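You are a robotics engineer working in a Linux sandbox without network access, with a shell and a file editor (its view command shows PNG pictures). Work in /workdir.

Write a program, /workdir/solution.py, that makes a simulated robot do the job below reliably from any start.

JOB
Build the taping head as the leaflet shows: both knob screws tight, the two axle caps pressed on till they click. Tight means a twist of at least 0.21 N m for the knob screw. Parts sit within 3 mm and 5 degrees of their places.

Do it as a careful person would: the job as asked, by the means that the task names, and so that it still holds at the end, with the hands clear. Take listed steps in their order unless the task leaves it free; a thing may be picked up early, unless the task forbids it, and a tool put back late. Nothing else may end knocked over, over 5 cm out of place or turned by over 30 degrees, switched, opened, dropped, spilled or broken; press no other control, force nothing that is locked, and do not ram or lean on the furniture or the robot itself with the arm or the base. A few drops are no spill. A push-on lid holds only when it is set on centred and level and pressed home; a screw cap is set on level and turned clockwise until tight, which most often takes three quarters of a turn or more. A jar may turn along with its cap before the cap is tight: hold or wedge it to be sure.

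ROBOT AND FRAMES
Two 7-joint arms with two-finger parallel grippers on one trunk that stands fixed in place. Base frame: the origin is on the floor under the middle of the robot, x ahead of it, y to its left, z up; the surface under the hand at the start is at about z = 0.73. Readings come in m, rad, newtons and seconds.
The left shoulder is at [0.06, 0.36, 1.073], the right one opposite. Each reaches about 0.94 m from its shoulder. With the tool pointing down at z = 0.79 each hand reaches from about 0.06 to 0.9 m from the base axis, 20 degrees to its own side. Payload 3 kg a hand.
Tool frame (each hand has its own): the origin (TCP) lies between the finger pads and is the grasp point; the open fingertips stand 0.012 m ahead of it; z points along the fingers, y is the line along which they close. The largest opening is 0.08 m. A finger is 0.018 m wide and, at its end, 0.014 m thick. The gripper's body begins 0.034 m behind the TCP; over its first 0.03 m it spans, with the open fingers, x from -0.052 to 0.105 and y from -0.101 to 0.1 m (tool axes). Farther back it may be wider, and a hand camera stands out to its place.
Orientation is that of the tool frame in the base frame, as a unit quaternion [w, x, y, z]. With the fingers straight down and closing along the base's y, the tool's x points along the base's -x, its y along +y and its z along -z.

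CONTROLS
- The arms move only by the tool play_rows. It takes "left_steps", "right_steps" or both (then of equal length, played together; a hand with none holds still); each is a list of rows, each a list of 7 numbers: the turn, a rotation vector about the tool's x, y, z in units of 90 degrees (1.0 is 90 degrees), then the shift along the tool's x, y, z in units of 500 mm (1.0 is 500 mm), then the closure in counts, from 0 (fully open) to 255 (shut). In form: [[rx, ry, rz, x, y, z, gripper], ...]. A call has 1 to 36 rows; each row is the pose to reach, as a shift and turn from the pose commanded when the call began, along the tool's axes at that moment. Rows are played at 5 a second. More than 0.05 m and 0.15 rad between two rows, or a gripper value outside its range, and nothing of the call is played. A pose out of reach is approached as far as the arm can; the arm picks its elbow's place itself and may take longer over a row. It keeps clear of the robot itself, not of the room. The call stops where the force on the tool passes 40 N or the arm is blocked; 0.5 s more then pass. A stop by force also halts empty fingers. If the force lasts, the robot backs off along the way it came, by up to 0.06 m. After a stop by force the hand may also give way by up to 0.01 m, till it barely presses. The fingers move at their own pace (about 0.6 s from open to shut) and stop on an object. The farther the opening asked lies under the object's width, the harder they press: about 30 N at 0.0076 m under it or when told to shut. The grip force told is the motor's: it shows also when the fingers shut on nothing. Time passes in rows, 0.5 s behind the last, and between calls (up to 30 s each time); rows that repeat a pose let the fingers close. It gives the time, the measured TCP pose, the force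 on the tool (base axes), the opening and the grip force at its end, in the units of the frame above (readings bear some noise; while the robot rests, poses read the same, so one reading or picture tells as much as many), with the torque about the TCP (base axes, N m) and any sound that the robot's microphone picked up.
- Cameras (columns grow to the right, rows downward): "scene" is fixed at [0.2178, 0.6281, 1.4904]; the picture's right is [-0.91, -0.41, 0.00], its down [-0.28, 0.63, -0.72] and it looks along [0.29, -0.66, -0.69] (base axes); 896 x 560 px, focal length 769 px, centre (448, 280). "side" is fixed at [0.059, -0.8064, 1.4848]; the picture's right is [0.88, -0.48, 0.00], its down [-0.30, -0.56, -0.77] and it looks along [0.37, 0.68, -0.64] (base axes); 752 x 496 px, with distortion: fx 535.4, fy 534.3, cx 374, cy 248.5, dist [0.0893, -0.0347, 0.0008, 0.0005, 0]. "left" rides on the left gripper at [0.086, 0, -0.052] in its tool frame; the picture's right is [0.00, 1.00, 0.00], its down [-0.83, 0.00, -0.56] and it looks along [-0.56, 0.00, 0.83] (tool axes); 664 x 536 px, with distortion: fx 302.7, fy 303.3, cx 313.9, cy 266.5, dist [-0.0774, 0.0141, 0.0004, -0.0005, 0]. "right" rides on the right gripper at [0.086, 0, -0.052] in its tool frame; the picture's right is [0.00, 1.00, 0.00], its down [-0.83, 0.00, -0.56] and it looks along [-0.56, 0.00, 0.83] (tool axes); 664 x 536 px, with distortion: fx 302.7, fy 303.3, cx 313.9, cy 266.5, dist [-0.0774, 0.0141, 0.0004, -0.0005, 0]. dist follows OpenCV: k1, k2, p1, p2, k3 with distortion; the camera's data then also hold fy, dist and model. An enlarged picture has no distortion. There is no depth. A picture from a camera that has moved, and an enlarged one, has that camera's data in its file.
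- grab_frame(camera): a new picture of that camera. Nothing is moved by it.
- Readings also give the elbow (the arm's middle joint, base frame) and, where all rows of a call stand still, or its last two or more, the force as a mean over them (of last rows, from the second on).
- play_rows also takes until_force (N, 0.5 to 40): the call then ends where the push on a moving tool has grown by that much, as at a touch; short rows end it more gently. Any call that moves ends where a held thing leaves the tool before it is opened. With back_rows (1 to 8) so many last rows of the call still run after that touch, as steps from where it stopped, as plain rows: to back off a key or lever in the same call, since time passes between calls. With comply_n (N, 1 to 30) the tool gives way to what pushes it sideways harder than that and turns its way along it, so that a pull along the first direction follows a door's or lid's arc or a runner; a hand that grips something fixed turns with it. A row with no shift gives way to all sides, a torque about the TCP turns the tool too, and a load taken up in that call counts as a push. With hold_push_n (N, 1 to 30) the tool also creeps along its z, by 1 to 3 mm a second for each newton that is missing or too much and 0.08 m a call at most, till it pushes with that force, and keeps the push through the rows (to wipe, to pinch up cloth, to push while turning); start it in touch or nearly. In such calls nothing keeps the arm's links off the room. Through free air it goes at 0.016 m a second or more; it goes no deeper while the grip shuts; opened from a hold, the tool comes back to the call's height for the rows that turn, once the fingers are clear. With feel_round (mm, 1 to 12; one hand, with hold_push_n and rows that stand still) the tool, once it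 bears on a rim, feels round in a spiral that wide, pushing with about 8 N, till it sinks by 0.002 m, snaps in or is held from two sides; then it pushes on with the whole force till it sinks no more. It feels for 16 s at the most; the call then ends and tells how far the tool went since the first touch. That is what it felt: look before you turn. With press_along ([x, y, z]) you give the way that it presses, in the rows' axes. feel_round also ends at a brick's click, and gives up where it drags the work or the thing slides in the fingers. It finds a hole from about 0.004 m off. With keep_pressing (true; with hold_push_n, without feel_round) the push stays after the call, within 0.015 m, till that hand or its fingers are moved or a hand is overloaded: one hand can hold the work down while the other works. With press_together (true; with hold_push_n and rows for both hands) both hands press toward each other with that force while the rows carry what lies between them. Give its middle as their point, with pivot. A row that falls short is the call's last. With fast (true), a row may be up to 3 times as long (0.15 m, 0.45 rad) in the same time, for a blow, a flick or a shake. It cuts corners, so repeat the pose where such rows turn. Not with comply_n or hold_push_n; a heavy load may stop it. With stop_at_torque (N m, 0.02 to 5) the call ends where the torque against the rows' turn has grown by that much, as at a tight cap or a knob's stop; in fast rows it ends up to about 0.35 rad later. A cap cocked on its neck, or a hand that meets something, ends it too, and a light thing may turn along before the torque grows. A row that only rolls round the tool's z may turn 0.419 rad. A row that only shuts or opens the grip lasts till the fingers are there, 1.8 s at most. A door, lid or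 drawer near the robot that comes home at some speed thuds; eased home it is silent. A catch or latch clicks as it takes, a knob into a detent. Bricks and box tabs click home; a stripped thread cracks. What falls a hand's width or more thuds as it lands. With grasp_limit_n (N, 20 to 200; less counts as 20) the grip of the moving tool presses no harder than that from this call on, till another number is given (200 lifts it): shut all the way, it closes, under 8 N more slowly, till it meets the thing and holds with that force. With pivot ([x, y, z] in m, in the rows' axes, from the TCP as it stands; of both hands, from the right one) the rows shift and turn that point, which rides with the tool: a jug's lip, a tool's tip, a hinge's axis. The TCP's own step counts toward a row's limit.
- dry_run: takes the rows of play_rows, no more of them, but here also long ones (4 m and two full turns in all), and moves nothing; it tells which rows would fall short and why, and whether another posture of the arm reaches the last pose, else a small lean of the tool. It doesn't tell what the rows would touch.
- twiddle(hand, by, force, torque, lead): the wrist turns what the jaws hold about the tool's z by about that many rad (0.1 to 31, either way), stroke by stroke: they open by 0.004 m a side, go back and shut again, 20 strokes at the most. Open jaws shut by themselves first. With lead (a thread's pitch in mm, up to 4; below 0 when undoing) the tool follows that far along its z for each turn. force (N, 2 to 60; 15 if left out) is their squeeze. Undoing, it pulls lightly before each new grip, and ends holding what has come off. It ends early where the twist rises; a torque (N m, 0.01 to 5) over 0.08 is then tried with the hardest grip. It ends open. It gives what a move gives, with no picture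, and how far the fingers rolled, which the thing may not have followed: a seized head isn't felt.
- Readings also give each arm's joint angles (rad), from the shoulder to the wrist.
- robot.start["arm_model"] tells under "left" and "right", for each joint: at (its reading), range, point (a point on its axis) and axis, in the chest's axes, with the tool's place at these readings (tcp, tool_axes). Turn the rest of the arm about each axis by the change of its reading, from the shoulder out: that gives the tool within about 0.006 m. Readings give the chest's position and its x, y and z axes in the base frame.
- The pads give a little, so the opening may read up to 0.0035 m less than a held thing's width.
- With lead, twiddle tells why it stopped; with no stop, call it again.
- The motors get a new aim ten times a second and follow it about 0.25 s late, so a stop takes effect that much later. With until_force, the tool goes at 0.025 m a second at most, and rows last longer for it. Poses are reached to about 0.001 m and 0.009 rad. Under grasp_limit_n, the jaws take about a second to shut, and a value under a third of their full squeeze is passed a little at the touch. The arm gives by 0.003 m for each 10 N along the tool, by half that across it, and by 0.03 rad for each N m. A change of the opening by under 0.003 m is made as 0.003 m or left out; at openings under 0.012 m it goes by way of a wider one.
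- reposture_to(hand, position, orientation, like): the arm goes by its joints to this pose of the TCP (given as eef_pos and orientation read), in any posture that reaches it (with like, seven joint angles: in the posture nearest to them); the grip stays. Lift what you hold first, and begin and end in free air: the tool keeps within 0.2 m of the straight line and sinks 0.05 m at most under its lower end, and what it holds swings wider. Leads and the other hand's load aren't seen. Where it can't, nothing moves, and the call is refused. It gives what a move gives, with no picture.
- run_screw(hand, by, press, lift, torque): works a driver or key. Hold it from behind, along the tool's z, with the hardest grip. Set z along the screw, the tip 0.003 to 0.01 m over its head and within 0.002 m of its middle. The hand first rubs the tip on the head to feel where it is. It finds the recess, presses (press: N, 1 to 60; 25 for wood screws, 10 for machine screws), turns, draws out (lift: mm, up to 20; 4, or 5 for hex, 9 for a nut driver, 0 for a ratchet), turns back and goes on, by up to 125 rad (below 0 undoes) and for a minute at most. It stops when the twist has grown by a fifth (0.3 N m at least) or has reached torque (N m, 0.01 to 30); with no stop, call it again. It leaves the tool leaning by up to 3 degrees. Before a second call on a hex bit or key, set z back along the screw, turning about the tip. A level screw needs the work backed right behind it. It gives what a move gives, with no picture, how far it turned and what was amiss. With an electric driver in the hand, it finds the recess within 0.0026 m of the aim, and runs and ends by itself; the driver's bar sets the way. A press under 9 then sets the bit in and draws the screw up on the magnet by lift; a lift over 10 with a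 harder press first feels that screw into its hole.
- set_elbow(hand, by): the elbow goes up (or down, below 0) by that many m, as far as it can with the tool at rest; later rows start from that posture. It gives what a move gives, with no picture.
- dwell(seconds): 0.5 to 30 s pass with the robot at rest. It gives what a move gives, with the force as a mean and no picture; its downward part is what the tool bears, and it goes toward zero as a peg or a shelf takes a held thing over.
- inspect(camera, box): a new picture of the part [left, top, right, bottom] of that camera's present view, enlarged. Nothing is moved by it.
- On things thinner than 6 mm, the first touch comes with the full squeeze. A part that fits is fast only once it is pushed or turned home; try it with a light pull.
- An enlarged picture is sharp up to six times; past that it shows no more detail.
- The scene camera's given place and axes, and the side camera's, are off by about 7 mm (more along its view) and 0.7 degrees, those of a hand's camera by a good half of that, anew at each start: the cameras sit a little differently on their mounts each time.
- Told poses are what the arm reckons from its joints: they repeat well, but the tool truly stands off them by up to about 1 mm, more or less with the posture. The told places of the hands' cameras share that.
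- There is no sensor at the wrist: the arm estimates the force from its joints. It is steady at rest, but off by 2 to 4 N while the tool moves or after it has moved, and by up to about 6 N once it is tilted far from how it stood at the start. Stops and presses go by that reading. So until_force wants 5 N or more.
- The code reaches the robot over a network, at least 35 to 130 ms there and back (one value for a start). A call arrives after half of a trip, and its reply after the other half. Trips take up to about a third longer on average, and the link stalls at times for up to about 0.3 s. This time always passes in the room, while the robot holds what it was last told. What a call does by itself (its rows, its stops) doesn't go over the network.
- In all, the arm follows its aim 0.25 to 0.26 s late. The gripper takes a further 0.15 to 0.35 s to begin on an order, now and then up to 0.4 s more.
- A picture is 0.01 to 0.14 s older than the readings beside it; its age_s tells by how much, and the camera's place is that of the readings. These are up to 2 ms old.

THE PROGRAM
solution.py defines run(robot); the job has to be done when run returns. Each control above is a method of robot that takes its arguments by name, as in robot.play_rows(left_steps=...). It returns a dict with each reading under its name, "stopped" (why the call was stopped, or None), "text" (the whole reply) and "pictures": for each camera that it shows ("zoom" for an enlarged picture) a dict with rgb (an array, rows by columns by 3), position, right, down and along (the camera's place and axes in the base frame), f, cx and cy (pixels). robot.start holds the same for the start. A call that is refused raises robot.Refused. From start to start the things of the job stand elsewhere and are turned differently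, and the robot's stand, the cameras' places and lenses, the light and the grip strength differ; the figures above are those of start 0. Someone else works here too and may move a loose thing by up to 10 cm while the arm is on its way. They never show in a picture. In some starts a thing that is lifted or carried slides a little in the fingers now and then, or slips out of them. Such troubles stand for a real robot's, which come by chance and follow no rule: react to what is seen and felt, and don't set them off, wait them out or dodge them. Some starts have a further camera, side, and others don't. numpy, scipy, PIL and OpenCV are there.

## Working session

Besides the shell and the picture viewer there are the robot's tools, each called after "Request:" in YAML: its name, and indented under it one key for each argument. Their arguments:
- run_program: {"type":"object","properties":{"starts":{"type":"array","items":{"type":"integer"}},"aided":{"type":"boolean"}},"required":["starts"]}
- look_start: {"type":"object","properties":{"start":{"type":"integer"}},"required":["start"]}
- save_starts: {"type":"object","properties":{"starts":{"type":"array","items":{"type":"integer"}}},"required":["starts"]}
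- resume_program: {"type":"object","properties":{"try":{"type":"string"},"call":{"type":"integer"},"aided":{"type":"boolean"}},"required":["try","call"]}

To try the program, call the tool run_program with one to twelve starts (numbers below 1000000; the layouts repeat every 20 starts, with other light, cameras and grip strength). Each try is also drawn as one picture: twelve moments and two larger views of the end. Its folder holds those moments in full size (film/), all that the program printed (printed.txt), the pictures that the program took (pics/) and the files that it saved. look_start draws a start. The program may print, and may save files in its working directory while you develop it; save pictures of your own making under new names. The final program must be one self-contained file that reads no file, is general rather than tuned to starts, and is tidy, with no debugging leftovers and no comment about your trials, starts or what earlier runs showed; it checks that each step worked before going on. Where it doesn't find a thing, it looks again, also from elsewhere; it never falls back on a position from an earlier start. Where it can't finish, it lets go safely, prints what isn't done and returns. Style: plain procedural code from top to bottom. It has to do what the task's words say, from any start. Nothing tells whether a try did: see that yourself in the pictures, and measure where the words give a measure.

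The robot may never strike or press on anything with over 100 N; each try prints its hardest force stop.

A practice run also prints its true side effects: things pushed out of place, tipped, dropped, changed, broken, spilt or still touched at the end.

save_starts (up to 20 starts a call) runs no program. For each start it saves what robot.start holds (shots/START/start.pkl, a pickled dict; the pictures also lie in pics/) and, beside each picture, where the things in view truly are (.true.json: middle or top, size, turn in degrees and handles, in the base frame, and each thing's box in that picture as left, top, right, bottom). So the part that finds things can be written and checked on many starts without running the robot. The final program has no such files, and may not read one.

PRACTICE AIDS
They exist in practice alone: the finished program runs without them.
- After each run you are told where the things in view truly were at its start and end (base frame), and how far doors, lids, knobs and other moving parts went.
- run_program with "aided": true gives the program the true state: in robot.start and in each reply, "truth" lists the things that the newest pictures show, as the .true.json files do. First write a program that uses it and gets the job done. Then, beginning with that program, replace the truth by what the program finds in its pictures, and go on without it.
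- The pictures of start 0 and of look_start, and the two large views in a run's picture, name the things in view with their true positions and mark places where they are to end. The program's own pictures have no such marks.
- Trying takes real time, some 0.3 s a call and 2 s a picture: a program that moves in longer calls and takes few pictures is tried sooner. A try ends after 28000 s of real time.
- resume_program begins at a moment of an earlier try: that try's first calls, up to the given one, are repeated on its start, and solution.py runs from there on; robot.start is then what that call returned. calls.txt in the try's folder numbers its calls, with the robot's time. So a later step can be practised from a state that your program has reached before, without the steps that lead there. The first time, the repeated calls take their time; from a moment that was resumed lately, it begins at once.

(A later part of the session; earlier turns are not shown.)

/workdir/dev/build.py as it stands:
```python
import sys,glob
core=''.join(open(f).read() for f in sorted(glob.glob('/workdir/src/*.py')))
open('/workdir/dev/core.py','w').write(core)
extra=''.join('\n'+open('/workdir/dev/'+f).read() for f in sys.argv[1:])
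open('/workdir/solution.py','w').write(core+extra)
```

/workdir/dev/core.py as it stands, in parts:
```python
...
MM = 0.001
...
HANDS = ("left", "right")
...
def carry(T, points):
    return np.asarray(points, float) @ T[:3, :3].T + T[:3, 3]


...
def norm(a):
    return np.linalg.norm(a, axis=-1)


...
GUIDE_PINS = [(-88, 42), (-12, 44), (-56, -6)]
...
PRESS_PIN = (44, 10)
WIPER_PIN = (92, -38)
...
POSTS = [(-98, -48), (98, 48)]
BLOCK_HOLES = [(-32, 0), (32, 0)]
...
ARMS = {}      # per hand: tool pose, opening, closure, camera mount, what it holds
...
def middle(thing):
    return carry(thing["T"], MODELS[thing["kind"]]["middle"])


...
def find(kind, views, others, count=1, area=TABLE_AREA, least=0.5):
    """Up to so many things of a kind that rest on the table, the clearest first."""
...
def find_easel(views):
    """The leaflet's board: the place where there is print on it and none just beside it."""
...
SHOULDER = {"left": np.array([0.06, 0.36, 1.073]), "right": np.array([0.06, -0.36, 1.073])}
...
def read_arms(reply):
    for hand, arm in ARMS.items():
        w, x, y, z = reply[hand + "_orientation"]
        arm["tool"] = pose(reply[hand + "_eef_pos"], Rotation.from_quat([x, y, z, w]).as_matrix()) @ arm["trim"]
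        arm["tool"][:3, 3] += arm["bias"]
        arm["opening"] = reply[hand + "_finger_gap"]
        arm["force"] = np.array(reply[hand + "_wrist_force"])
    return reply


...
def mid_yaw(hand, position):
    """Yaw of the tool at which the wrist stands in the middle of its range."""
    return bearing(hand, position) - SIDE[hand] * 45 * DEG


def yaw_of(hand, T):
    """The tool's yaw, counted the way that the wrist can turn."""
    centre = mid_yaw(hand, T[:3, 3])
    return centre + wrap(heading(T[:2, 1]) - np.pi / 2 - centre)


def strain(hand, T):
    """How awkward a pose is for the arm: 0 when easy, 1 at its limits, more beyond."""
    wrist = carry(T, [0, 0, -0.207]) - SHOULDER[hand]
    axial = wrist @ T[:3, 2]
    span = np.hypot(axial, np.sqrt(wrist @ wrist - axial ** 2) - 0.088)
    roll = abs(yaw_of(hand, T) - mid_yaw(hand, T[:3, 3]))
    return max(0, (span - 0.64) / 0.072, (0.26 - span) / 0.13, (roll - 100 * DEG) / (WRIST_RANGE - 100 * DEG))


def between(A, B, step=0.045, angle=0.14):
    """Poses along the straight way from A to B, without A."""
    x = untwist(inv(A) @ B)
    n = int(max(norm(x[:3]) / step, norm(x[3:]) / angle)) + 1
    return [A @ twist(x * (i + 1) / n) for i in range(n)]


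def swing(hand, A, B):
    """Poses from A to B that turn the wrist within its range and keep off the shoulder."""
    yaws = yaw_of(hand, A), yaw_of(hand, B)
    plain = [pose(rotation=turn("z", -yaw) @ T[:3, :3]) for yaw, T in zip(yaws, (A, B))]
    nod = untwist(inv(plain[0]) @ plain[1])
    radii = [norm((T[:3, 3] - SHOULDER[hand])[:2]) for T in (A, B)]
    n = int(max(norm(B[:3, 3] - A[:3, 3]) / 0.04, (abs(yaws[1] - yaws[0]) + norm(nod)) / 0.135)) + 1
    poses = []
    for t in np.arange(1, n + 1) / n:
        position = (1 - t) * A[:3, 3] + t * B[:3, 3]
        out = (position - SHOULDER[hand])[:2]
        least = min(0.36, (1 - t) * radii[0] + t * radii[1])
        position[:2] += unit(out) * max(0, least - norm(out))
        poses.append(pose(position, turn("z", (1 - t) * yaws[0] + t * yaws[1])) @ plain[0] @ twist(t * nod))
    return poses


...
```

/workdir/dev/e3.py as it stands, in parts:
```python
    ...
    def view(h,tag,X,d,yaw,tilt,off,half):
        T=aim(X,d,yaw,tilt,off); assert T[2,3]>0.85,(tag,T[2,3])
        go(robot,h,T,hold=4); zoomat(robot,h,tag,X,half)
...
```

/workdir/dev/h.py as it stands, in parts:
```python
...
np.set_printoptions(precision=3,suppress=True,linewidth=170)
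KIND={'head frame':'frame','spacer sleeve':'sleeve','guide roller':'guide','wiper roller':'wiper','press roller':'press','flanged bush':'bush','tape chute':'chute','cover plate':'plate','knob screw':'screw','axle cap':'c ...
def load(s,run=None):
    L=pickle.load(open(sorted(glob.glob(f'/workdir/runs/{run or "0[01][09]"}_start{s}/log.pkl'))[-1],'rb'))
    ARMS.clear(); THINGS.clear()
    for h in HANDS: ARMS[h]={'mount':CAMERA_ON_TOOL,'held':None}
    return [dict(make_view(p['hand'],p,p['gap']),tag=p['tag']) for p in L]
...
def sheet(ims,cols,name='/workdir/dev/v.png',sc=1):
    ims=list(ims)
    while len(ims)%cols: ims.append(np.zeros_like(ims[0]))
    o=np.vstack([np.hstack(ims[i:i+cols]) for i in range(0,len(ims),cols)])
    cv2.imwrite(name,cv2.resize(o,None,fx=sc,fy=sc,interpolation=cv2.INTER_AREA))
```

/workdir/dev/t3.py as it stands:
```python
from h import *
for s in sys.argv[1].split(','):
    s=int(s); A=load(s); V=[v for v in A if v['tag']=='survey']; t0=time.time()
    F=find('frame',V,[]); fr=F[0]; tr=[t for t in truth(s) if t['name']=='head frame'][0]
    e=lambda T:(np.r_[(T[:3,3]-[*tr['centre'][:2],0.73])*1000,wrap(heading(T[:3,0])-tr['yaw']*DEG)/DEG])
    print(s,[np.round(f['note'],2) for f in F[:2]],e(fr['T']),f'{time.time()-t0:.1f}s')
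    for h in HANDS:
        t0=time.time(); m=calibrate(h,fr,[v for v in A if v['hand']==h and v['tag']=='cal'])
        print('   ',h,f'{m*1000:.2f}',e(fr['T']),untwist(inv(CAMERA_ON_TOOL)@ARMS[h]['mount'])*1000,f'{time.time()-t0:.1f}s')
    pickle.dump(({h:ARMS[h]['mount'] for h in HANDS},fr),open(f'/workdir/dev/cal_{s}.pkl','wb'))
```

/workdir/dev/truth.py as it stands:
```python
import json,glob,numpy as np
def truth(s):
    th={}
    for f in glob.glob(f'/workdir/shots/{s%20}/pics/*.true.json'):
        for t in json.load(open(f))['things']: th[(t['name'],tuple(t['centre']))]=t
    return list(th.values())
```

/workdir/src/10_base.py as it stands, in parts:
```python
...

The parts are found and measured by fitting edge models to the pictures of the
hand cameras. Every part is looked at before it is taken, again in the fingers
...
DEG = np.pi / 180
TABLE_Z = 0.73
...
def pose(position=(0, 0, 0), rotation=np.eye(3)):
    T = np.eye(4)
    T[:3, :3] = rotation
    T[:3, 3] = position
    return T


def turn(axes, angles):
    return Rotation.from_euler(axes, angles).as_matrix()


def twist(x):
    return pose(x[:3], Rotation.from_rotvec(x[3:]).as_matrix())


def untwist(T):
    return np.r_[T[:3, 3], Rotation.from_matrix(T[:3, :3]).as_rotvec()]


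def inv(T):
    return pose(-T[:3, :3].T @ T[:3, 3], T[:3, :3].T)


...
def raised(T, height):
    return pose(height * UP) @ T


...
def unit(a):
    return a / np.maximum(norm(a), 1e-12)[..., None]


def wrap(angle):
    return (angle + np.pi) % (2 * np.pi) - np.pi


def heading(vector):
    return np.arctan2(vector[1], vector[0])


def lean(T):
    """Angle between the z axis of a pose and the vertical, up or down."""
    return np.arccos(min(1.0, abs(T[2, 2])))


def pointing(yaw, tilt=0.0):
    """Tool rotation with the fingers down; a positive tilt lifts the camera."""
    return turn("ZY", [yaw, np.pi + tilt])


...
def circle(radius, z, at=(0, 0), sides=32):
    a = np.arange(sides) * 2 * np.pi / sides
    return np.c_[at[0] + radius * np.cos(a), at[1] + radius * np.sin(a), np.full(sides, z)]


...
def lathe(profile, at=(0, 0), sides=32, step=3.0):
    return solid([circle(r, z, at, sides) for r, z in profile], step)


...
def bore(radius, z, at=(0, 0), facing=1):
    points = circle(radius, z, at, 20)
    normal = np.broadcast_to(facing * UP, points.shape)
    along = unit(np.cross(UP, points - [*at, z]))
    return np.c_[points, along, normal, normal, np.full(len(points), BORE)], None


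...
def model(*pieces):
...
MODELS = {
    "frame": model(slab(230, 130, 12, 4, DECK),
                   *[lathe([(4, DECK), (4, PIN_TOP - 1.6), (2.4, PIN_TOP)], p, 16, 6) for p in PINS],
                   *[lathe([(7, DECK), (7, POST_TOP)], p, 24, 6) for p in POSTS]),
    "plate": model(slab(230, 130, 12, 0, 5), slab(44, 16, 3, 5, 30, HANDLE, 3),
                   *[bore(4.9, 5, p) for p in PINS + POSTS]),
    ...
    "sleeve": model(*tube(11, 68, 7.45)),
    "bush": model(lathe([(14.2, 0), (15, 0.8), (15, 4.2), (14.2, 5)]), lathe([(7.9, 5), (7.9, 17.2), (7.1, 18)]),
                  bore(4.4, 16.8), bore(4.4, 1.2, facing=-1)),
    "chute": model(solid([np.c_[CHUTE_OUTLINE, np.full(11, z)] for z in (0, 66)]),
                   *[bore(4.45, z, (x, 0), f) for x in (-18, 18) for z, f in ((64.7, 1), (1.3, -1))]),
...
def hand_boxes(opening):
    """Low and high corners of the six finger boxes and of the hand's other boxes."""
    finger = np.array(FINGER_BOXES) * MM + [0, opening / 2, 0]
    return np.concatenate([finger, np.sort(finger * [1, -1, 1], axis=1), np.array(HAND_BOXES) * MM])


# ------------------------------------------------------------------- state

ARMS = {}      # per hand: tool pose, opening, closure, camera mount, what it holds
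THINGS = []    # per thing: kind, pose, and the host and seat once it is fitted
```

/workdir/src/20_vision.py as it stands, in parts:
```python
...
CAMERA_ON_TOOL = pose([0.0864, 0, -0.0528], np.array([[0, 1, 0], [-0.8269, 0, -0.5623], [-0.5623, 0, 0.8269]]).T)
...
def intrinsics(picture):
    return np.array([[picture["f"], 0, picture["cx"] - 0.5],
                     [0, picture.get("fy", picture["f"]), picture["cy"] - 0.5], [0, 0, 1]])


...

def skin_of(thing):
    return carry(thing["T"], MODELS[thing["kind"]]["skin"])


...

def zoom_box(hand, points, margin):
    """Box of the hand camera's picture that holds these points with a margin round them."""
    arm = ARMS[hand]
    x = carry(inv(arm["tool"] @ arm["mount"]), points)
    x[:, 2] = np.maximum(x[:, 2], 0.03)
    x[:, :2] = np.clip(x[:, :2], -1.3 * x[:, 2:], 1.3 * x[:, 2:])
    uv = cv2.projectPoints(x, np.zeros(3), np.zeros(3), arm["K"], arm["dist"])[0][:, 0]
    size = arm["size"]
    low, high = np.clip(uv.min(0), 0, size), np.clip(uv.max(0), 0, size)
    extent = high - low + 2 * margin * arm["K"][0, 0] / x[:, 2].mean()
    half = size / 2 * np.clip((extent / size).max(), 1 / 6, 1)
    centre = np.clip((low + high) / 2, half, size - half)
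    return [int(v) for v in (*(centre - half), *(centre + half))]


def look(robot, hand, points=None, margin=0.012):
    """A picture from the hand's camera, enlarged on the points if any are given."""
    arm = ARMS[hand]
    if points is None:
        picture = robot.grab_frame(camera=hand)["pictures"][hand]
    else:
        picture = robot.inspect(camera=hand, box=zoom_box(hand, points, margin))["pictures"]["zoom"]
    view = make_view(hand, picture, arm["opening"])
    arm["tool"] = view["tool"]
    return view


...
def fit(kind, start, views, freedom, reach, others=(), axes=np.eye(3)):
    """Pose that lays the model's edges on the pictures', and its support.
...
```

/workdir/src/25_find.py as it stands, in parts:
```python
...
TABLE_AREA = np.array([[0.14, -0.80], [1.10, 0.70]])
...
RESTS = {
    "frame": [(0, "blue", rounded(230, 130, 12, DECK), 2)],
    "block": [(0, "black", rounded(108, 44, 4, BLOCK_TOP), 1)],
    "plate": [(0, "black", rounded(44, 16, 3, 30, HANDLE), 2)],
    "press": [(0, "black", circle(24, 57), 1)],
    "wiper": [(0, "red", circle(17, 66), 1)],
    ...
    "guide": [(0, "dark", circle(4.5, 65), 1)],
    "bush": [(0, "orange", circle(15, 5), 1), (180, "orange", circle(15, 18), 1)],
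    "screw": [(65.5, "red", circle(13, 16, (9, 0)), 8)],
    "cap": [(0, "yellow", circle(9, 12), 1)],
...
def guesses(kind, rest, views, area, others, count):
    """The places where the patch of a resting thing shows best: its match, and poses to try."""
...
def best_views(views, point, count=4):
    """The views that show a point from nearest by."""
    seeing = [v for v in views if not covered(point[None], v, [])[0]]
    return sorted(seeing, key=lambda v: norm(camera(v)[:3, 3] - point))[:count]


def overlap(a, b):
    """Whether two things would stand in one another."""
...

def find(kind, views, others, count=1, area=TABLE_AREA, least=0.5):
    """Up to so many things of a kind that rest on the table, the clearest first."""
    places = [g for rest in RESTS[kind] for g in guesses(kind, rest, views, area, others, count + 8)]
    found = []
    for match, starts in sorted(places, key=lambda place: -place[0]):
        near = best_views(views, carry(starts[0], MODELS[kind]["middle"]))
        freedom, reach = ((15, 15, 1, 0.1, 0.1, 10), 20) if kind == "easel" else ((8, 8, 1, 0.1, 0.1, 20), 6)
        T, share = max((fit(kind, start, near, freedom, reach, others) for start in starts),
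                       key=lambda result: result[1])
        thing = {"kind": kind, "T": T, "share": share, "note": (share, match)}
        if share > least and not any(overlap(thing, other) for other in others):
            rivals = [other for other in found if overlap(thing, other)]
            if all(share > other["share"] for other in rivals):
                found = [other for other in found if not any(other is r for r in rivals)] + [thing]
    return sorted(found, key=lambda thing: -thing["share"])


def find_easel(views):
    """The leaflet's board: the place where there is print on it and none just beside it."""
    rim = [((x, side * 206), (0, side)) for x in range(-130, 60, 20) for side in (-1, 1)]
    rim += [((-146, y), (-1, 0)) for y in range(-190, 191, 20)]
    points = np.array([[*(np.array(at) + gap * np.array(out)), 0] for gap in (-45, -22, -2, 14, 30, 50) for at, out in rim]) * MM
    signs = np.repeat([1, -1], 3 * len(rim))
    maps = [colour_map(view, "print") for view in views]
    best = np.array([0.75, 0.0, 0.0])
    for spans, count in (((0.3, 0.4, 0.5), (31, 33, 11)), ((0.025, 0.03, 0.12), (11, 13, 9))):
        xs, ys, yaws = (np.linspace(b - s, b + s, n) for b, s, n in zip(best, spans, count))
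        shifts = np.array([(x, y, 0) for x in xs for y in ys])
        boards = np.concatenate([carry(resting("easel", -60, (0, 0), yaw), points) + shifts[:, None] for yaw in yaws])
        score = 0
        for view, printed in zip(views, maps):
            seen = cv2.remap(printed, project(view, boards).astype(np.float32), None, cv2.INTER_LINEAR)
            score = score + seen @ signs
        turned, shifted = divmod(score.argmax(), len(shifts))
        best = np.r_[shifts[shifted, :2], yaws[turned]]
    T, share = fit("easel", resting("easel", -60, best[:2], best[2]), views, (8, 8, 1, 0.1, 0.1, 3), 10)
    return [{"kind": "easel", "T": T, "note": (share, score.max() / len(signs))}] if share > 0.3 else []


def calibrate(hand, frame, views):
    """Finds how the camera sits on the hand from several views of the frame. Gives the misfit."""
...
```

```bash
cd /workdir/dev; sed -i 's/"0\[01\]\[09\]"/"0[01][019]"/' h.py; python t3.py 33,34,35,36,37,38,39,40 | awk '{print substr($0,1,50)}' | grep -v '^[0-9]' | tr -s ' ' | paste - - ; cat > t5.py <<'E'
from h import *
COUNT={'block':1,'plate':1,'press':1,'wiper':1,'chute':1,'sleeve':2,'guide':3,'bush':2,'screw':2,'cap':2}
for s in sys.argv[1].split(','):
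    s=int(s); V=[v for v in load(s) if v['tag']=='survey']; mounts,fr=pickle.load(open(f'cal_{s}.pkl','rb'))
    for h in HANDS: ARMS[h]['mount']=mounts[h]
    th=[fr]+find_easel(V); out=[]; lo=1;hi=0
    for k,n in COUNT.items():
        F=find(k,V,th,n,least=0.3); tr=[t for t in truth(s) if KIND[t['name']]==k]
        if len(F)<n: out.append(k+' MISSING')
        for i,f in enumerate(F[:n+1]):
            d=min([norm(middle(f)[:2]-t['centre'][:2]) for t in tr] or [0])
            if i<n and (d>0.004 or f['share']<0.58): out.append(f"{k} {d*1000:.0f}mm {f['note'][0]:.2f}/{f['note'][1]:.2f}")
            if i==n and f['share']>0.5: out.append(f"false {k} {f['note'][0]:.2f}/{f['note'][1]:.2f}")
        th+=F[:n]
    posts=carry(fr['T'],np.c_[POSTS,[0,0]]*MM); b=[t for t in th if t['kind']=='block'][0]
    print(s,'posts R',norm(posts[:,:2]-SHOULDER['right'][:2]),'L',norm(posts[:,:2]-SHOULDER['left'][:2]),'block',b['T'][:2,3],'R %.2f'%norm(b['T'][:2,3]-SHOULDER['right'][:2]),'easel %.2f'%th[1]['note'][0],out)
    pickle.dump(th,open(f'things_{s}.pkl','wb'))
E
(python t5.py 21,22,23,24,25,26,27,28,29,30 > /tmp/a.txt & python t5.py 31,32,33,34,35,36,37,38,39,40 > /tmp/b.txt; wait); cat /tmp/a.txt /tmp/b.txt
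```

```text
 left 0.15 [ 0.714 -0.341 0.541 -0.124] [-0.51	 right 0.14 [ 0.494 -1.182 0.354 -0.299] [-2.6
 left 0.14 [-0.55 -0.06 -0.013 0.532] [-4.80	 right 0.15 [ 0.695 -0.805 0.705 0.575] [ 0.5
 left 0.15 [-0.208 0.082 0.604 -0.26 ] [ 0.19	 right 0.08 [ 1.162 -0.881 -0.163 -0.217] [-0.4
21 posts R [0.499 0.557] L [0.636 0.43 ] block [ 0.515 -0.34 ] R 0.46 easel 0.76 ['false block 0.57/0.28']
22 posts R [0.471 0.435] L [0.45  0.666] block [ 0.465 -0.391] R 0.41 easel 0.65 []
23 posts R [0.679 0.672] L [0.626 0.816] block [ 0.715 -0.341] R 0.66 easel 0.83 ['false screw 0.54/0.36']
24 posts R [0.596 0.643] L [0.755 0.575] block [ 0.563 -0.391] R 0.50 easel 0.60 ['block 0mm 0.51/0.58', 'screw 2mm 0.57/0.68', 'cap 3mm 0.48/0.73']
25 posts R [0.563 0.575] L [0.787 0.587] block [ 0.614 -0.39 ] R 0.55 easel 0.75 ['false sleeve 0.52/0.29']
26 posts R [0.508 0.45 ] L [0.432 0.643] block [ 0.464 -0.339] R 0.40 easel 0.72 []
27 posts R [0.442 0.631] L [0.525 0.661] block [ 0.514 -0.339] R 0.45 easel 0.74 ['block 0mm 0.58/0.51']
28 posts R [0.385 0.383] L [0.52  0.738] block [ 0.465 -0.441] R 0.41 easel 0.72 []
29 posts R [0.581 0.609] L [0.579 0.79 ] block [ 0.566 -0.39 ] R 0.51 easel 0.76 []
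30 posts R [0.434 0.436] L [0.514 0.731] block [ 0.514 -0.44 ] R 0.46 easel 0.78 ['false block 0.56/0.34', 'cap 1mm 0.57/0.75']
31 posts R [0.529 0.555] L [0.72  0.515] block [ 0.566 -0.34 ] R 0.51 easel 0.76 []
32 posts R [0.591 0.565] L [0.513 0.715] block [ 0.614 -0.34 ] R 0.55 easel 0.69 ['bush 1mm 0.58/0.77', 'cap 1mm 0.56/0.66']
33 posts R [0.67  0.671] L [0.492 0.697] block [ 0.569 -0.287] R 0.51 easel 0.75 []
34 posts R [0.537 0.548] L [0.607 0.814] block [ 0.615 -0.441] R 0.56 easel 0.90 ['false sleeve 0.57/0.25', 'false guide 0.53/0.30']
35 posts R [0.614 0.412] L [0.512 0.449] block [ 0.464 -0.29 ] R 0.41 easel 0.66 ['block 0mm 0.57/0.38']Traceback (most recent call last):
  File "/workdir/dev/t3.py", line 4, in <module>
    F=find('frame',V,[]); fr=F[0]; tr=[t for t in truth(s) if t['name']=='head frame'][0]
                             ~^^^
IndexError: list index out of range
Traceback (most recent call last):
  File "/workdir/dev/t5.py", line 4, in <module>
    s=int(s); V=[v for v in load(s) if v['tag']=='survey']; mounts,fr=pickle.load(open(f'cal_{s}.pkl','rb'))
                                                                                  ~~~~^^^^^^^^^^^^^^^^^^^^^
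FileNotFoundError: [Errno 2] No such file or directory: 'cal_36.pkl'
```

```bash
cd /workdir; python - <<'E'
p='src/10_base.py'; s=open(p).read()
a=s.index('    "bush": model('); b=s.index('    "chute": model(')
s=s[:a]+'''    "lower bush": model(lathe([(14.2, 0), (15, 0.8), (15, 4.2), (14.2, 5)]),
                        lathe([(7.9, 5), (7.9, 17.2), (7.1, 18)]), bore(4.4, 16.8), bore(4.4, 1.2, facing=-1)),
    "upper bush": model(lathe([(14.2, 13), (15, 13.8), (15, 17.2), (14.2, 18)]),
                        lathe([(7.1, 0), (7.9, 0.8), (7.9, 13)]), bore(4.4, 16.8), bore(4.4, 1.2, facing=-1)),
'''+s[b:]
a=s.index('# ------------------------------------------------------------------- state')
s=s[:a]+'''# ------------------------------------------------------------------- state

ARMS = {}      # per hand: tool pose, opening, camera mount, what it holds and how
THINGS = []    # per thing: kind, pose, and its seat on the frame once it is fitted


class Trouble(Exception):
    """The job cannot go on."""


def things(kind):
    return [thing for thing in THINGS if thing["kind"] == kind]


def loose(kind):
    return [thing for thing in things(kind) if "seat" not in thing]


def without(*left_out):
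    return [thing for thing in THINGS if not any(thing is other for other in left_out)]


def head():
    """The frame and all that is fitted to it."""
    return things("frame") + [thing for thing in THINGS if "seat" in thing]


def follow():
    """Lets fitted things follow the frame, and held things the hand."""
    for thing in THINGS:
        if "seat" in thing:
            thing["T"] = head()[0]["T"] @ thing["seat"]
    for arm in ARMS.values():
        if arm["held"]:
            arm["held"]["T"] = arm["tool"] @ inv(arm["grip"])


def skin_of(thing):
    return carry(thing["T"], MODELS[thing["kind"]]["skin"])


def middle(thing):
    return carry(thing["T"], MODELS[thing["kind"]]["middle"])


def upright(thing):
    return thing["T"][2, 2] > np.cos(20 * DEG)
'''
open(p,'w').write(s)

p='src/20_vision.py'; s=open(p).read()
a=s.index('def skin_of'); b=s.index('def zoom_box')
s=s[:a]+s[b:]
s=s.replace('''    arm["tool"] = view["tool"]
    return view
''','''    arm["trim"] = inv(arm["told"]) @ view["tool"]
    arm["tool"] = view["tool"]
    follow()
    return view
''')
open(p,'w').write(s)

p='src/25_find.py'; s=open(p).read()
s=s.replace('''    "bush": [(0, "orange", circle(15, 5), 1), (180, "orange", circle(15, 18), 1)],
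''','''    "upper bush": [(0, "orange", circle(15, 18), 1)],
    "lower bush": [(0, "orange", circle(15, 5), 1)],
''')
a=s.index("def find("); b=s.index("def find_easel")
s=s[:a]+'''def find(kind, views, others, count=1, area=TABLE_AREA, least=0.95):
    """Up to so many things of a kind that rest on the table, the clearest first."""
    found = []
    for rest in RESTS[kind]:
        for match, starts in guesses(kind, rest, views, area, others, count + 7):
            near = best_views(views, carry(starts[0], MODELS[kind]["middle"]))
            T, share = max((fit(kind, start, near, (8, 8, 1, 0.1, 0.1, 20), 6, others) for start in starts),
                           key=lambda result: result[1])
            found.append({"kind": kind, "T": T, "score": share + match})
    chosen = []
    for thing in sorted(found, key=lambda thing: -thing["score"]):
        if thing["score"] > least and not any(overlap(thing, other) for other in chosen + others):
            chosen.append(thing)
    return chosen[:count]


'''+s[b:]
s=s.replace('''{"kind": "easel", "T": T, "note": (share, score.max() / len(signs))}''','''{"kind": "easel", "T": T}''')
open(p,'w').write(s)
E
cat > src/30_motion.py <<'E'


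# ------------------------------------------------------------------ motion

SHOULDER = {"left": np.array([0.06, 0.36, 1.073]), "right": np.array([0.06, -0.36, 1.073])}
SIDE = {"left": 1, "right": -1}
PARKED = {hand: pose([0.34, SIDE[hand] * 0.66, 1.04], pointing(0)) for hand in HANDS}
FULL_OPENING = 0.08
CLEAR_Z = TABLE_Z + 0.13
CORNERS = np.array(list(itertools.product((0, 1), repeat=3)))


def read_arms(reply):
    for hand, arm in ARMS.items():
        w, x, y, z = reply[hand + "_orientation"]
        arm["told"] = pose(reply[hand + "_eef_pos"], Rotation.from_quat([x, y, z, w]).as_matrix())
        arm["tool"] = arm["told"] @ arm["trim"]
        arm["opening"] = reply[hand + "_finger_gap"]
    follow()
    return reply


def set_up(robot):
    ARMS.clear()
    THINGS.clear()
    for hand in HANDS:
        picture = robot.start["pictures"][hand]
        ARMS[hand] = {"closure": 0, "mount": CAMERA_ON_TOOL, "held": None, "trim": np.eye(4),
                      "K": intrinsics(picture), "dist": np.asarray(picture.get("dist", np.zeros(5)), float),
                      "size": np.array(picture["rgb"].shape[1::-1])}
    read_arms(robot.start)


def mid_yaw(hand, position):
    """Yaw of the tool at which the wrist stands in the middle of its range."""
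    return heading(position - SHOULDER[hand]) - SIDE[hand] * 45 * DEG


def yaw_of(hand, T):
    """The tool's yaw, counted the way that the wrist can turn."""
    centre = mid_yaw(hand, T[:3, 3])
    return centre + wrap(heading(T[:2, 1]) - np.pi / 2 - centre)


def strain(hand, T):
    """How awkward a pose is for the arm: 0 when easy, 1 at its limits, more beyond."""
    wrist = carry(T, [0, 0, -0.207]) - SHOULDER[hand]
    axial = wrist @ T[:3, 2]
    span = np.hypot(axial, np.sqrt(wrist @ wrist - axial ** 2) - 0.088)
    roll = abs(yaw_of(hand, T) - mid_yaw(hand, T[:3, 3])) / DEG
    return max(0, (span - 0.62) / 0.085, (0.30 - span) / 0.17, (roll - 90) / 60)


def boxes_of(hand):
    """The boxes that enclose the hand as it is, with what it holds."""
    arm = ARMS[hand]
    boxes = hand_boxes(arm["opening"])
    if arm["held"]:
        load = carry(inv(arm["grip"]), MODELS[arm["held"]["kind"]]["skin"])
        boxes = np.concatenate([boxes, [[load.min(0), load.max(0)]]])
    return boxes


def lowest(T, boxes):
    return carry(T, boxes[:, :1] + CORNERS * (boxes[:, 1:] - boxes[:, :1]))[..., 2].min()


def aloft(T, boxes, level=CLEAR_Z):
    """The pose over T at which all the boxes are above the level."""
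    return raised(T, max(0, level - lowest(T, boxes)))


def obstacles(some):
    """Points on these things; the easel, which is less well known, is made larger."""
    points = [np.zeros((0, 3))]
    for thing in some:
        if thing["kind"] == "easel":
            points.append(carry(thing["T"], MODELS["easel"]["skin"] * [1.06, 1.08, 1] + [0, 0, 0.015]))
        else:
            points.append(skin_of(thing))
    return np.vstack(points)


def clearance(T, boxes, points, enough=0.02):
    """Distance between boxes in the frame T and the nearest of the points."""
    local = carry(inv(T), points)
    local = local[((local > boxes.min((0, 1)) - enough) & (local < boxes.max((0, 1)) + enough)).all(1)]
    outside = np.maximum(np.maximum(boxes[:, :1] - local, local - boxes[:, 1:]), 0)
    return norm(outside).min(initial=enough)


def between(A, B, step=0.03, angle=0.13):
    """Poses along the straight way from A to B, without A."""
    x = untwist(inv(A) @ B)
    n = int(max(norm(x[:3]) / step, norm(x[3:]) / angle)) + 1
    return [A @ twist(x * (i + 1) / n) for i in range(n)]


def swing(hand, A, B):
    """Poses from A to B that turn the wrist within its range and keep off the shoulder."""
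    yaws = yaw_of(hand, A), yaw_of(hand, B)
    plain = [pose(rotation=turn("z", -yaw) @ T[:3, :3]) for yaw, T in zip(yaws, (A, B))]
    nod = untwist(inv(plain[0]) @ plain[1])
    radii = [norm((T[:3, 3] - SHOULDER[hand])[:2]) for T in (A, B)]
    n = int(max(norm(B[:3, 3] - A[:3, 3]) / 0.035, np.hypot(yaws[1] - yaws[0], norm(nod)) / 0.13)) + 1
    poses = []
    for t in np.arange(1, n + 1) / n:
        position = (1 - t) * A[:3, 3] + t * B[:3, 3]
        out = (position - SHOULDER[hand])[:2]
        least = min(0.38, (1 - t) * radii[0] + t * radii[1])
        position[:2] += unit(out) * max(0, least - norm(out))
        poses.append(pose(position, turn("z", (1 - t) * yaws[0] + t * yaws[1])) @ plain[0] @ twist(t * nod))
    return poses


def rows_for(hand, poses):
    back = inv(ARMS[hand]["tool"])
    steps = (untwist(back @ T) for T in poses)
    return [[*map(float, x[3:] / (np.pi / 2)), *map(float, x[:3] / 0.5), ARMS[hand]["closure"]] for x in steps]


def in_reach(robot, hand, stops):
    """Whether the arm can follow a way through these poses."""
    poses = []
    for A, B in zip([ARMS[hand]["tool"]] + stops, stops):
        poses += swing(hand, A, B)[::-6][::-1]
    try:
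        return "every row is in reach" in robot.dry_run(**{hand + "_steps": rows_for(hand, poses)})["text"]
    except robot.Refused:
        return False


def off_by(hand, T):
    """How far the tool is from a pose; a radian counts as 0.15 m."""
    x = untwist(inv(T) @ ARMS[hand]["tool"])
    return max(norm(x[:3]), 0.15 * norm(x[3:]))


def play(robot, hand, poses, rest=0, **options):
    """Moves the hand through the poses, until it is stopped or falls short. Gives the last reply."""
    calls, first = [[]], ARMS[hand]["tool"]
    for T in poses:
        if len(calls[-1]) == 30 or norm(untwist(inv(first) @ T)[3:]) > 2.7:
            first = calls[-1][-1]
            calls.append([])
        calls[-1].append(T)
    calls[-1] += [calls[-1][-1]] * rest
    for call in calls:
        reply = read_arms(robot.play_rows(**{hand + "_steps": rows_for(hand, call)}, **options))
        if reply["stopped"] or off_by(hand, call[-1]) > 0.007:
            break
    return reply


def move(robot, hand, T, rest=0):
    """A short, straight move through free air."""
    return play(robot, hand, between(ARMS[hand]["tool"], T), rest)


def feel(robot, hand, T, force=10, rest=0):
    """A slow, straight move that ends at a touch."""
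    return play(robot, hand, between(ARMS[hand]["tool"], T, 0.005, 0.03), rest, until_force=force)


def set_jaws(robot, hand, opening, **options):
    ARMS[hand]["closure"] = int(round(255 * (1 - np.clip(opening / FULL_OPENING, 0, 1))))
    return play(robot, hand, [ARMS[hand]["tool"]], **options)


def travel(robot, hand, target):
    """Takes the hand up, over everything, and down to the target. Tells whether it got there."""
    start, boxes = ARMS[hand]["tool"], boxes_of(hand)
    points = obstacles(without(ARMS[hand]["held"]))
    for level in CLEAR_Z + np.arange(0, 0.25, 0.04):
        up, over = aloft(start, boxes, level), aloft(target, boxes, level)
        way = swing(hand, up, over)
        if all(clearance(T, boxes, points) > 0.012 for T in way[:-1]):
            break
    if not in_reach(robot, hand, [up, over, target]):
        return False
    rise = between(start, up) + [up] if up[2, 3] > start[2, 3] else []
    sink = [over] + between(over, target) if over[2, 3] > target[2, 3] else []
    play(robot, hand, rise + way + sink, rest=3)
    return off_by(hand, target) < 0.007


def park(robot, hand):
    if off_by(hand, PARKED[hand]) > 0.03 and not travel(robot, hand, PARKED[hand]):
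        move(robot, hand, aloft(ARMS[hand]["tool"], boxes_of(hand), CLEAR_Z + 0.14))
        x, y, z, w = Rotation.from_matrix(PARKED[hand][:3, :3]).as_quat()
        read_arms(robot.reposture_to(hand=hand, position=PARKED[hand][:3, 3].tolist(), orientation=[w, x, y, z]))


def make_room(robot, hand):
    """Takes the other hand out of this one's way."""
    park(robot, HANDS[hand == "left"])
E
cat > src/40_plan.py <<'E'


# ---------------------------------------------------------------- planning

# How each kind is held: its width between the pads, the point that the pads'
# ends close on, and the height on it that the fingertips have to stay above.
HOLDS = {"guide": (24, (0, 0, 51), 0), "wiper": (34, (0, 0, 51), 0), "press": (48, (0, 0, 44), 0),
         "sleeve": (22, (0, 0, 53), 0), "chute": (21, (0, 1.5, 51), 0), "plate": (16, (0, -2, 15), 8),
         "lower bush": (15.8, (0, 0, 12), 6.5), "upper bush": (30, (0, 0, 16), 10.5),
         "screw": (27.6, (0, 0, 27), 16), "cap": (18, (0, 0, 8), 2.5)}
ROUND = set(HOLDS) - {"chute", "plate"}
SPINS = [pose(rotation=turn("z", a * DEG)) for a in range(0, 360, 10)]
JAW_PLAY = 0.012


def opening_for(kind):
    return HOLDS[kind][0] * MM + JAW_PLAY


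def grips_for(thing):
    """Tool poses, in the thing's frame, by which it can be taken as it stands or lies."""
    kind, T = thing["kind"], thing["T"]
    _, point, floor = HOLDS[kind]
    tips = hand_boxes(0)[:1]
    if upright(thing):
        T, yaw, level = np.eye(4), 0.0, floor * MM
        flips, tilts = (0,) if kind in ROUND else (0, np.pi), (0, 15, -15, 30, -25, 45)
    else:
        yaw, level = heading(T[:3, 2]), TABLE_Z + 2 * MM
        flips, tilts = (0, np.pi), (-45, -35, -25, -15, 0, 15, 25, 35, 45)
    tools = [pose(carry(T, np.array(point) * MM), pointing(yaw + flip, tilt * DEG)) @ pose([0, 0, -0.006])
             for flip in flips for tilt in tilts]
    return [inv(T) @ aloft(tool, tips, level) for tool in tools]


def room_cost(tool, kind, points):
    """What it costs to have the open hand here: nothing in the clear, endless where it would touch."""
    boxes = hand_boxes(opening_for(kind))
    if lowest(tool, boxes[6:]) < TABLE_Z + 0.006 or lowest(tool, boxes) < TABLE_Z + 0.001:
        return np.inf
    room = clearance(raised(tool, 0.004), boxes[:6], points)
    room = min(room, clearance(tool, boxes[6:], points))
    return 0.012 / room - 0.6 + (lean(tool) / (30 * DEG)) ** 2 if room > 0.003 else np.inf


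def arm_cost(hand, tool):
    effort = max(strain(hand, tool), strain(hand, raised(tool, max(0, CLEAR_Z + 0.03 - tool[2, 3]))))
    turning = abs(yaw_of(hand, tool) - mid_yaw(hand, tool[:3, 3]))
    return 2 * effort ** 2 + 0.1 * turning if effort < 1.1 else np.inf


def rated(kind, poses, grip, points):
    """For each hand, the poses of a thing at which this grip is possible, the cheapest first."""
    costs = [(room_cost(T @ grip, kind, points), T) for T in poses]
    costs = {hand: [(cost + arm_cost(hand, T @ grip), T) for cost, T in costs if cost < np.inf] for hand in HANDS}
    return {hand: sorted((c for c in costs[hand] if c[0] < np.inf), key=lambda c: c[0]) for hand in HANDS}


def spun(kind, poses):
    """The poses, and all that look the same."""
    return [T @ spin for T in poses for spin in SPINS] if kind in ROUND else list(poses)


def around(some, poses):
    """The points of these things that a hand at one of the poses might meet."""
    points = obstacles(some)
    return points[np.any([norm(points[:, :2] - T[:2, 3]) < 0.3 for T in poses], axis=0)]


def options(thing, goals, others, straight=False):
    """Ways to take a thing to one of the goals, as (hand, grip, rated starts, rated goals)."""
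    kind = thing["kind"]
    starts = spun(kind, [thing["T"]]) if upright(thing) else [thing["T"]]
    here, there = around(others, [thing["T"]]), around(others, goals)
    ways = []
    for grip in grips_for(thing):
        if not straight or lean(grip) < DEG:
            takes = rated(kind, starts, grip, here)
            if any(takes.values()):
                puts = rated(kind, spun(kind, goals), grip, there)
                ways += [(hand, grip, takes[hand], puts[hand]) for hand in HANDS if takes[hand] and puts[hand]]
    return ways


def unlike(choices, T):
    """The choices that differ clearly from a pose that was out of reach."""
    return [(cost, other) for cost, other in choices
            if norm(other[:3, 3] - T[:3, 3]) > 0.02 or other[:3, 0] @ T[:3, 0] < np.cos(25 * DEG)]


def choose(robot, candidates, goals, straight=False):
    """The easiest way within reach to take one of the things to one of the goals."""
    ways = [(thing, *way) for thing in candidates for way in options(thing, goals, without(thing), straight)]
    for _ in range(25):
        ways = [way for way in ways if way[3] and way[4]]
        if not ways:
            break
        ways.sort(key=lambda w: w[3][0][0] + w[4][0][0] + 0.3 * (off_by(w[1], PARKED[w[1]]) < 0.03))
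        thing, hand, grip, takes, puts = ways[0]
        take, put = takes[0][1] @ grip, puts[0][1] @ grip
        lift = max(0, CLEAR_Z - thing["T"][2, 3])
        first = [raised(take, lift), take, raised(take, lift)]
        make_room(robot, hand)
        if not in_reach(robot, hand, first):
            takes[:] = unlike(takes, takes[0][1])
        elif not in_reach(robot, hand, first + [raised(put, max(0, CLEAR_Z - puts[0][1][2, 3])), put]):
            puts[:] = unlike(puts, puts[0][1])
        else:
            return thing, hand, take
    return None
E
python dev/build.py e5.py; cd dev; sed -i "s/'flanged bush':'bush'/'flanged bush':'lower bush'/" h.py; cat > t7.py <<'E'
from h import *
COUNT={'block':1,'plate':1,'press':1,'wiper':1,'chute':1,'sleeve':2,'guide':3,'upper bush':1,'lower bush':1,'screw':2,'cap':2}
for s in sys.argv[1].split(','):
    s=int(s); A=load(s); V=[v for v in A if v['tag']=='survey']
    fr=find('frame',V,[],least=0.7)[0]
    ms=[calibrate(h,fr,[v for v in A if v['hand']==h and v['tag']=='cal']) for h in HANDS]
    th=[fr]+find_easel(V); out=[]
    for k,n in COUNT.items():
        F=find(k,V,th,n+1,least=0.7); tr=[t for t in truth(s) if (KIND[t['name']] if t['tilt']!=180 else 'upper bush')==k]
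        if len(F)<n: out.append(k+' MISSING')
        for i,f in enumerate(F[:n+1]):
            d=min([norm(middle(f)[:2]-t['centre'][:2]) for t in tr] or [0])
            if i<n and (d>0.004 or f['score']<1.1): out.append(f"{k} {d*1000:.0f}mm {f['score']:.2f}")
            if i==n and f['score']>0.88: out.append(f"false {k} {f['score']:.2f}({F[n-1]['score']:.2f})")
        th+=F[:n]
    print(s,np.round(np.array(ms)*1000,2),out)
    pickle.dump(th,open(f'things_{s}.pkl','wb')); pickle.dump(({h:ARMS[h]['mount'] for h in HANDS},fr),open(f'cal_{s}.pkl','wb'))
E
(python t7.py 21,22,23,24,25,26,27,28,29,30 > /tmp/a.txt & python t7.py 31,32,33,34,35,36,37,38,39,40 > /tmp/b.txt; wait); cat /tmp/a.txt /tmp/b.txt
```

```text
21 [0.12 0.11] ['false upper bush 1.04(1.59)']
22 [0.12 0.11] []
23 [0.19 0.14] ['false wiper 0.92(1.60)', 'false upper bush 1.02(1.66)', 'false screw 0.91(1.33)']
24 [0.13 0.15] ['block 0mm 1.09', 'guide 1mm 0.99']
25 [0.15 0.12] []
26 [0.12 0.1 ] []
27 [0.18 0.1 ] ['block 0mm 1.09', 'false upper bush 1.08(1.67)']
28 [0.19 0.11] ['false upper bush 0.98(1.62)', 'false screw 0.96(1.41)']
29 [0.11 0.16] ['false upper bush 1.00(1.69)']
30 [0.18 0.14] ['false block 0.90(1.38)', 'false upper bush 0.98(1.68)', 'false screw 0.95(1.31)']
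31 [0.13 0.14] ['false upper bush 1.13(1.68)']
32 [0.15 0.11] ['guide 1mm 1.09', 'guide 1mm 1.08']
33 [0.15 0.14] ['guide 1mm 1.01', 'false upper bush 0.97(1.56)']
34 [0.14 0.15] ['false upper bush 0.96(1.68)']
35 [0.15 0.08] ['block 0mm 0.95', 'guide 1mm 1.06', 'false upper bush 0.98(1.48)']
36 [0.14 0.15] ['false upper bush 1.21(1.62)']
37 [0.11 0.17] ['false upper bush 0.89(1.68)']
38 [0.15 0.11] ['false upper bush 0.92(1.64)', 'false screw 0.94(1.39)']
39 [0.13 0.13] []
40 [0.09 0.12] ['guide 1mm 1.09', 'false upper bush 0.97(1.59)']
```

```bash
cd /workdir/dev; cat > t8.py <<'E'
from h import *
def seat(p,z): return pose(np.array([*p,z])*MM)
STEPS=[('lower bush',seat(PRESS_PIN,12)),('press',seat(PRESS_PIN,17)),('upper bush',seat(PRESS_PIN,61))]+[('guide',seat(p,12)) for p in GUIDE_PINS]+[('wiper',seat(WIPER_PIN,12)),('chute',seat((-2,-46),12))]+[('sleeve',seat(p,12)) for p in POSTS]+[('plate',seat((0,0),80))]+[('screw',seat(p,73)) for p in POSTS]+[('cap',seat(p,85)) for p in (PRESS_PIN,WIPER_PIN)]
def best(cands,goals):
    W=[(w[2][0][0]+w[3][0][0],t,w) for t in cands for w in options(t,goals,without(t))]
    return min(W,key=lambda w:w[0]) if W else None
for s in sys.argv[1].split(','):
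    THINGS[:]=pickle.load(open(f'things_{s}.pkl','rb')); t0=time.time(); out=[]
    holes=[things('block')[0]['T']@seat(p,18) for p in BLOCK_HOLES]
    def screws(tag):
        o=[]
        for t in loose('screw'):
            b=best([t],holes); o.append('-' if b is None else f'{b[0]:.1f}')
        out.append(f"[{tag} {' '.join(o)}]")
    screws('start')
    for k,S in STEPS:
        if k=='plate': screws('pre')
        if k=='screw':
            if len(loose(k))==2: screws('post')
            loose(k)[0]['seat']=S; follow(); continue
        b=best(loose(k),[head()[0]['T']@S])
        if b is None: out.append(k.upper()+'!!'); t=loose(k)[0]
        else:
            t=b[1]
            if b[0]>2: out.append(f"{k} {b[2][0][0]} {b[2][2][0][0]:.1f}+{b[2][3][0][0]:.1f} t{lean(b[2][1])/DEG:.0f}")
        t['seat']=S; follow()
    print(s,'; '.join(out),f'{time.time()-t0:.0f}s')
E
(python t8.py 21,22,23,24,25,26,27,28,29,30 > /tmp/a.txt & python t8.py 31,32,33,34,35,36,37,38,39,40 > /tmp/b.txt; wait); cat /tmp/a.txt /tmp/b.txt
```

```text
21 [start 8.2 4.0]; LOWER BUSH!!; UPPER BUSH!!; [pre 8.2 4.0]; plate r 2.0+0.4 t0; [post 8.2 4.3]; cap r 0.9+1.4 t15; cap r 1.3+2.0 t25 5s
22 [start - -]; LOWER BUSH!!; UPPER BUSH!!; CHUTE!!; [pre - -]; [post - -] 4s
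23 [start - -]; LOWER BUSH!!; UPPER BUSH!!; CHUTE!!; sleeve l 0.3+2.1 t15; [pre 8.6 -]; [post - -]; cap r 1.3+1.5 t15 4s
24 [start 3.9 3.9]; LOWER BUSH!!; UPPER BUSH!!; chute r 1.4+0.9 t0; [pre 3.9 3.9]; [post 3.9 3.9] 5s
25 [start 3.8 4.7]; LOWER BUSH!!; UPPER BUSH!!; [pre 3.8 4.9]; plate r 1.6+0.4 t0; [post 3.8 4.9]; cap r 0.8+1.5 t15 5s
26 [start 3.6 4.8]; LOWER BUSH!!; UPPER BUSH!!; [pre 3.6 4.8]; [post 3.6 4.8]; CAP!! 6s
27 [start 4.5 3.2]; LOWER BUSH!!; UPPER BUSH!!; [pre 4.5 3.2]; [post 4.5 3.2] 6s
28 [start 4.4 4.6]; LOWER BUSH!!; UPPER BUSH!!; CHUTE!!; [pre 4.4 4.6]; [post 4.3 4.6]; cap l 1.6+2.0 t25 6s
29 [start 4.1 3.6]; LOWER BUSH!!; UPPER BUSH!!; chute r 0.0+3.5 t0; [pre 4.1 3.6]; [post 4.1 3.6] 7s
30 [start 3.8 8.1]; LOWER BUSH!!; UPPER BUSH!!; [pre 3.8 8.1]; [post 3.8 8.3] 5s
31 [start 4.0 -]; LOWER BUSH!!; UPPER BUSH!!; chute l 1.2+0.9 t0; [pre 4.0 7.8]; [post 4.1 -]; cap r 1.6+1.5 t15 4s
32 [start 3.6 6.8]; LOWER BUSH!!; UPPER BUSH!!; [pre 3.6 8.7]; [post 3.6 8.8] 5s
33 [start 4.3 4.4]; LOWER BUSH!!; UPPER BUSH!!; CHUTE!!; [pre 4.3 4.4]; plate r 1.9+0.4 t0; [post 4.3 4.4] 5s
34 [start 4.7 4.4]; LOWER BUSH!!; UPPER BUSH!!; [pre 4.7 -]; [post 4.7 -]; cap r 1.9+2.2 t30 4s
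35 [start 3.8 5.1]; LOWER BUSH!!; UPPER BUSH!!; [pre 3.8 5.1]; [post 3.8 5.1] 5s
36 [start 5.0 -]; LOWER BUSH!!; UPPER BUSH!!; [pre 5.0 -]; [post 5.0 -] 6s
37 [start 5.0 3.2]; LOWER BUSH!!; UPPER BUSH!!; [pre 5.0 3.2]; [post 5.8 3.2]; CAP!! 6s
38 [start 4.8 4.5]; LOWER BUSH!!; UPPER BUSH!!; [pre 4.8 4.5]; [post 4.8 5.1] 5s
39 [start 5.1 6.0]; LOWER BUSH!!; UPPER BUSH!!; CHUTE!!; [pre 5.1 6.0]; [post 5.1 6.1]; CAP!! 5s
40 [start 3.8 -]; LOWER BUSH!!; UPPER BUSH!!; [pre 3.8 -]; [post 3.5 -] 5s
```

```bash
cd /workdir/dev; cat > t9.py <<'E'
from h import *
ims=[]
for s in sys.argv[1].split(','):
    THINGS[:]=pickle.load(open(f'things_{s}.pkl','rb'))
    im=np.full((420,480,3),255,np.uint8)
    px=lambda p:np.int32(np.c_[(0.2-p[:,1])*600,(0.9-p[:,0])*600])
    for t in THINGS:
        P=skin_of(t)
        col={'screw':(0,0,255),'cap':(0,180,220),'frame':(255,0,0),'block':(0,0,0),'easel':(0,150,0)}.get(t['kind'],(170,170,170))
        for u,v in px(P): cv2.circle(im,(u,v),1,col,-1)
    for t in loose('screw'):
        a=px(np.array([carry(t['T'],[0,0,-0.03]),middle(t)])); cv2.line(im,a[0],a[1],(255,0,255),1)
        fixed=[o for o in THINGS if o['kind'] in('frame','block','easel')]
        o=[]
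        for g in grips_for(t):
            P=t['T']@g
            if lean(g)<66*DEG: o.append(f"{lean(P)/DEG:.0f}{'u' if P[2,0]>0 else 'd'}:{room_cost(P,'screw',obstacles(fixed)):.1f}/{arm_cost('right',P):.1f}/{arm_cost('left',P):.1f}".replace('inf','-'))
        print(s,middle(t)[:2],' '.join(o))
    cv2.putText(im,s,(5,20),0,0.6,(0,0,0),2); ims.append(im)
sheet(ims,3)
E
python t9.py 22,23,31,34,36,40
```

```text
22 [ 0.437 -0.267] 0d:0.0/0.0/- 15u:2.3/0.0/- 25u:-/0.0/- 35u:-/0.0/- 45u:-/0.0/- 45d:-/-/0.0 35d:-/-/0.0 25d:-/-/0.0 15d:-/-/0.0 0d:-/-/0.2
22 [ 0.538 -0.161] 0d:-/-/0.1 15u:-/-/0.3 25u:-/-/0.6 35u:-/-/1.1 45u:-/-/1.9 45d:-/0.0/2.5 35d:-/0.0/2.5 25d:-/0.0/2.4 15d:-/0.0/2.4 0d:-/0.0/2.4
23 [ 0.538 -0.046] 0d:-/0.1/0.1 15u:-/0.1/0.1 25u:-/0.1/0.2 35u:-/0.1/0.7 45u:-/0.4/1.9 45d:-/0.5/1.9 35d:-/0.3/0.8 25d:-/0.3/0.2 15d:2.0/0.2/0.2 0d:1.7/0.2/0.2
23 [ 0.746 -0.12 ] 0d:-/0.5/- 15u:-/2.4/- 25u:1.9/-/- 35u:-/-/- 45u:-/-/- 45d:-/-/- 35d:-/-/- 25d:-/-/- 15d:-/2.6/- 0d:-/2.0/-
31 [ 0.415 -0.125] 0d:0.6/0.7/0.1 15u:1.2/0.7/0.1 25u:1.1/0.7/0.1 35u:1.7/0.7/0.1 45u:2.5/0.7/0.1 45d:-/0.5/0.7 35d:-/0.4/0.7 25d:1.1/0.3/0.7 15d:0.7/0.1/0.7 0d:0.4/0.1/0.7
31 [ 0.642 -0.146] 0d:-/0.2/1.4 15u:0.5/0.2/0.4 25u:-/0.2/0.4 35u:-/0.2/0.4 45u:-/0.2/0.4 45d:-/0.1/0.1 35d:-/0.1/0.1 25d:-/0.1/0.1 15d:-/0.1/0.3 0d:0.3/0.1/1.3
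34 [ 0.652 -0.574] 0d:0.0/0.2/- 15u:0.3/0.2/- 25u:1.9/0.2/- 35u:-/0.2/- 45u:-/0.2/- 45d:-/0.2/- 35d:-/0.2/- 25d:-/0.2/- 15d:1.2/0.2/- 0d:0.0/0.2/-
34 [ 0.398 -0.217] 0d:0.8/-/0.0 15u:1.1/-/0.2 25u:1.5/-/1.0 35u:2.2/-/- 45u:3.1/-/- 45d:-/0.3/- 35d:-/0.3/- 25d:1.5/0.2/- 15d:1.1/0.2/- 0d:0.8/0.1/-
36 [ 0.683 -0.384] 0d:0.0/-/- 15u:0.2/-/- 25u:0.8/-/- 35u:2.2/-/- 45u:-/-/- 45d:-/0.0/- 35d:-/0.0/- 25d:-/0.0/- 15d:1.3/0.0/- 0d:0.0/0.0/-
36 [ 0.402 -0.104] 0d:0.1/0.0/2.5 15u:-/0.0/2.4 25u:-/0.0/2.4 35u:-/0.0/2.4 45u:-/0.0/2.4 45d:-/2.4/0.0 35d:-/2.4/0.0 25d:-/2.4/0.0 15d:-/2.5/0.0 0d:2.8/2.5/0.0
40 [ 0.575 -0.257] 0d:0.0/-/- 15u:0.2/-/- 25u:1.1/-/- 35u:2.4/-/- 45u:-/-/- 45d:-/0.0/- 35d:-/0.0/- 25d:0.9/0.0/- 15d:0.2/0.0/- 0d:0.0/0.0/-
40 [ 0.648 -0.326] 0d:-/0.0/- 15u:-/0.0/- 25u:-/0.0/- 35u:-/0.0/- 45u:-/0.0/- 45d:-/2.4/- 35d:-/2.4/- 25d:-/2.4/- 15d:-/2.4/- 0d:-/2.4/-
```

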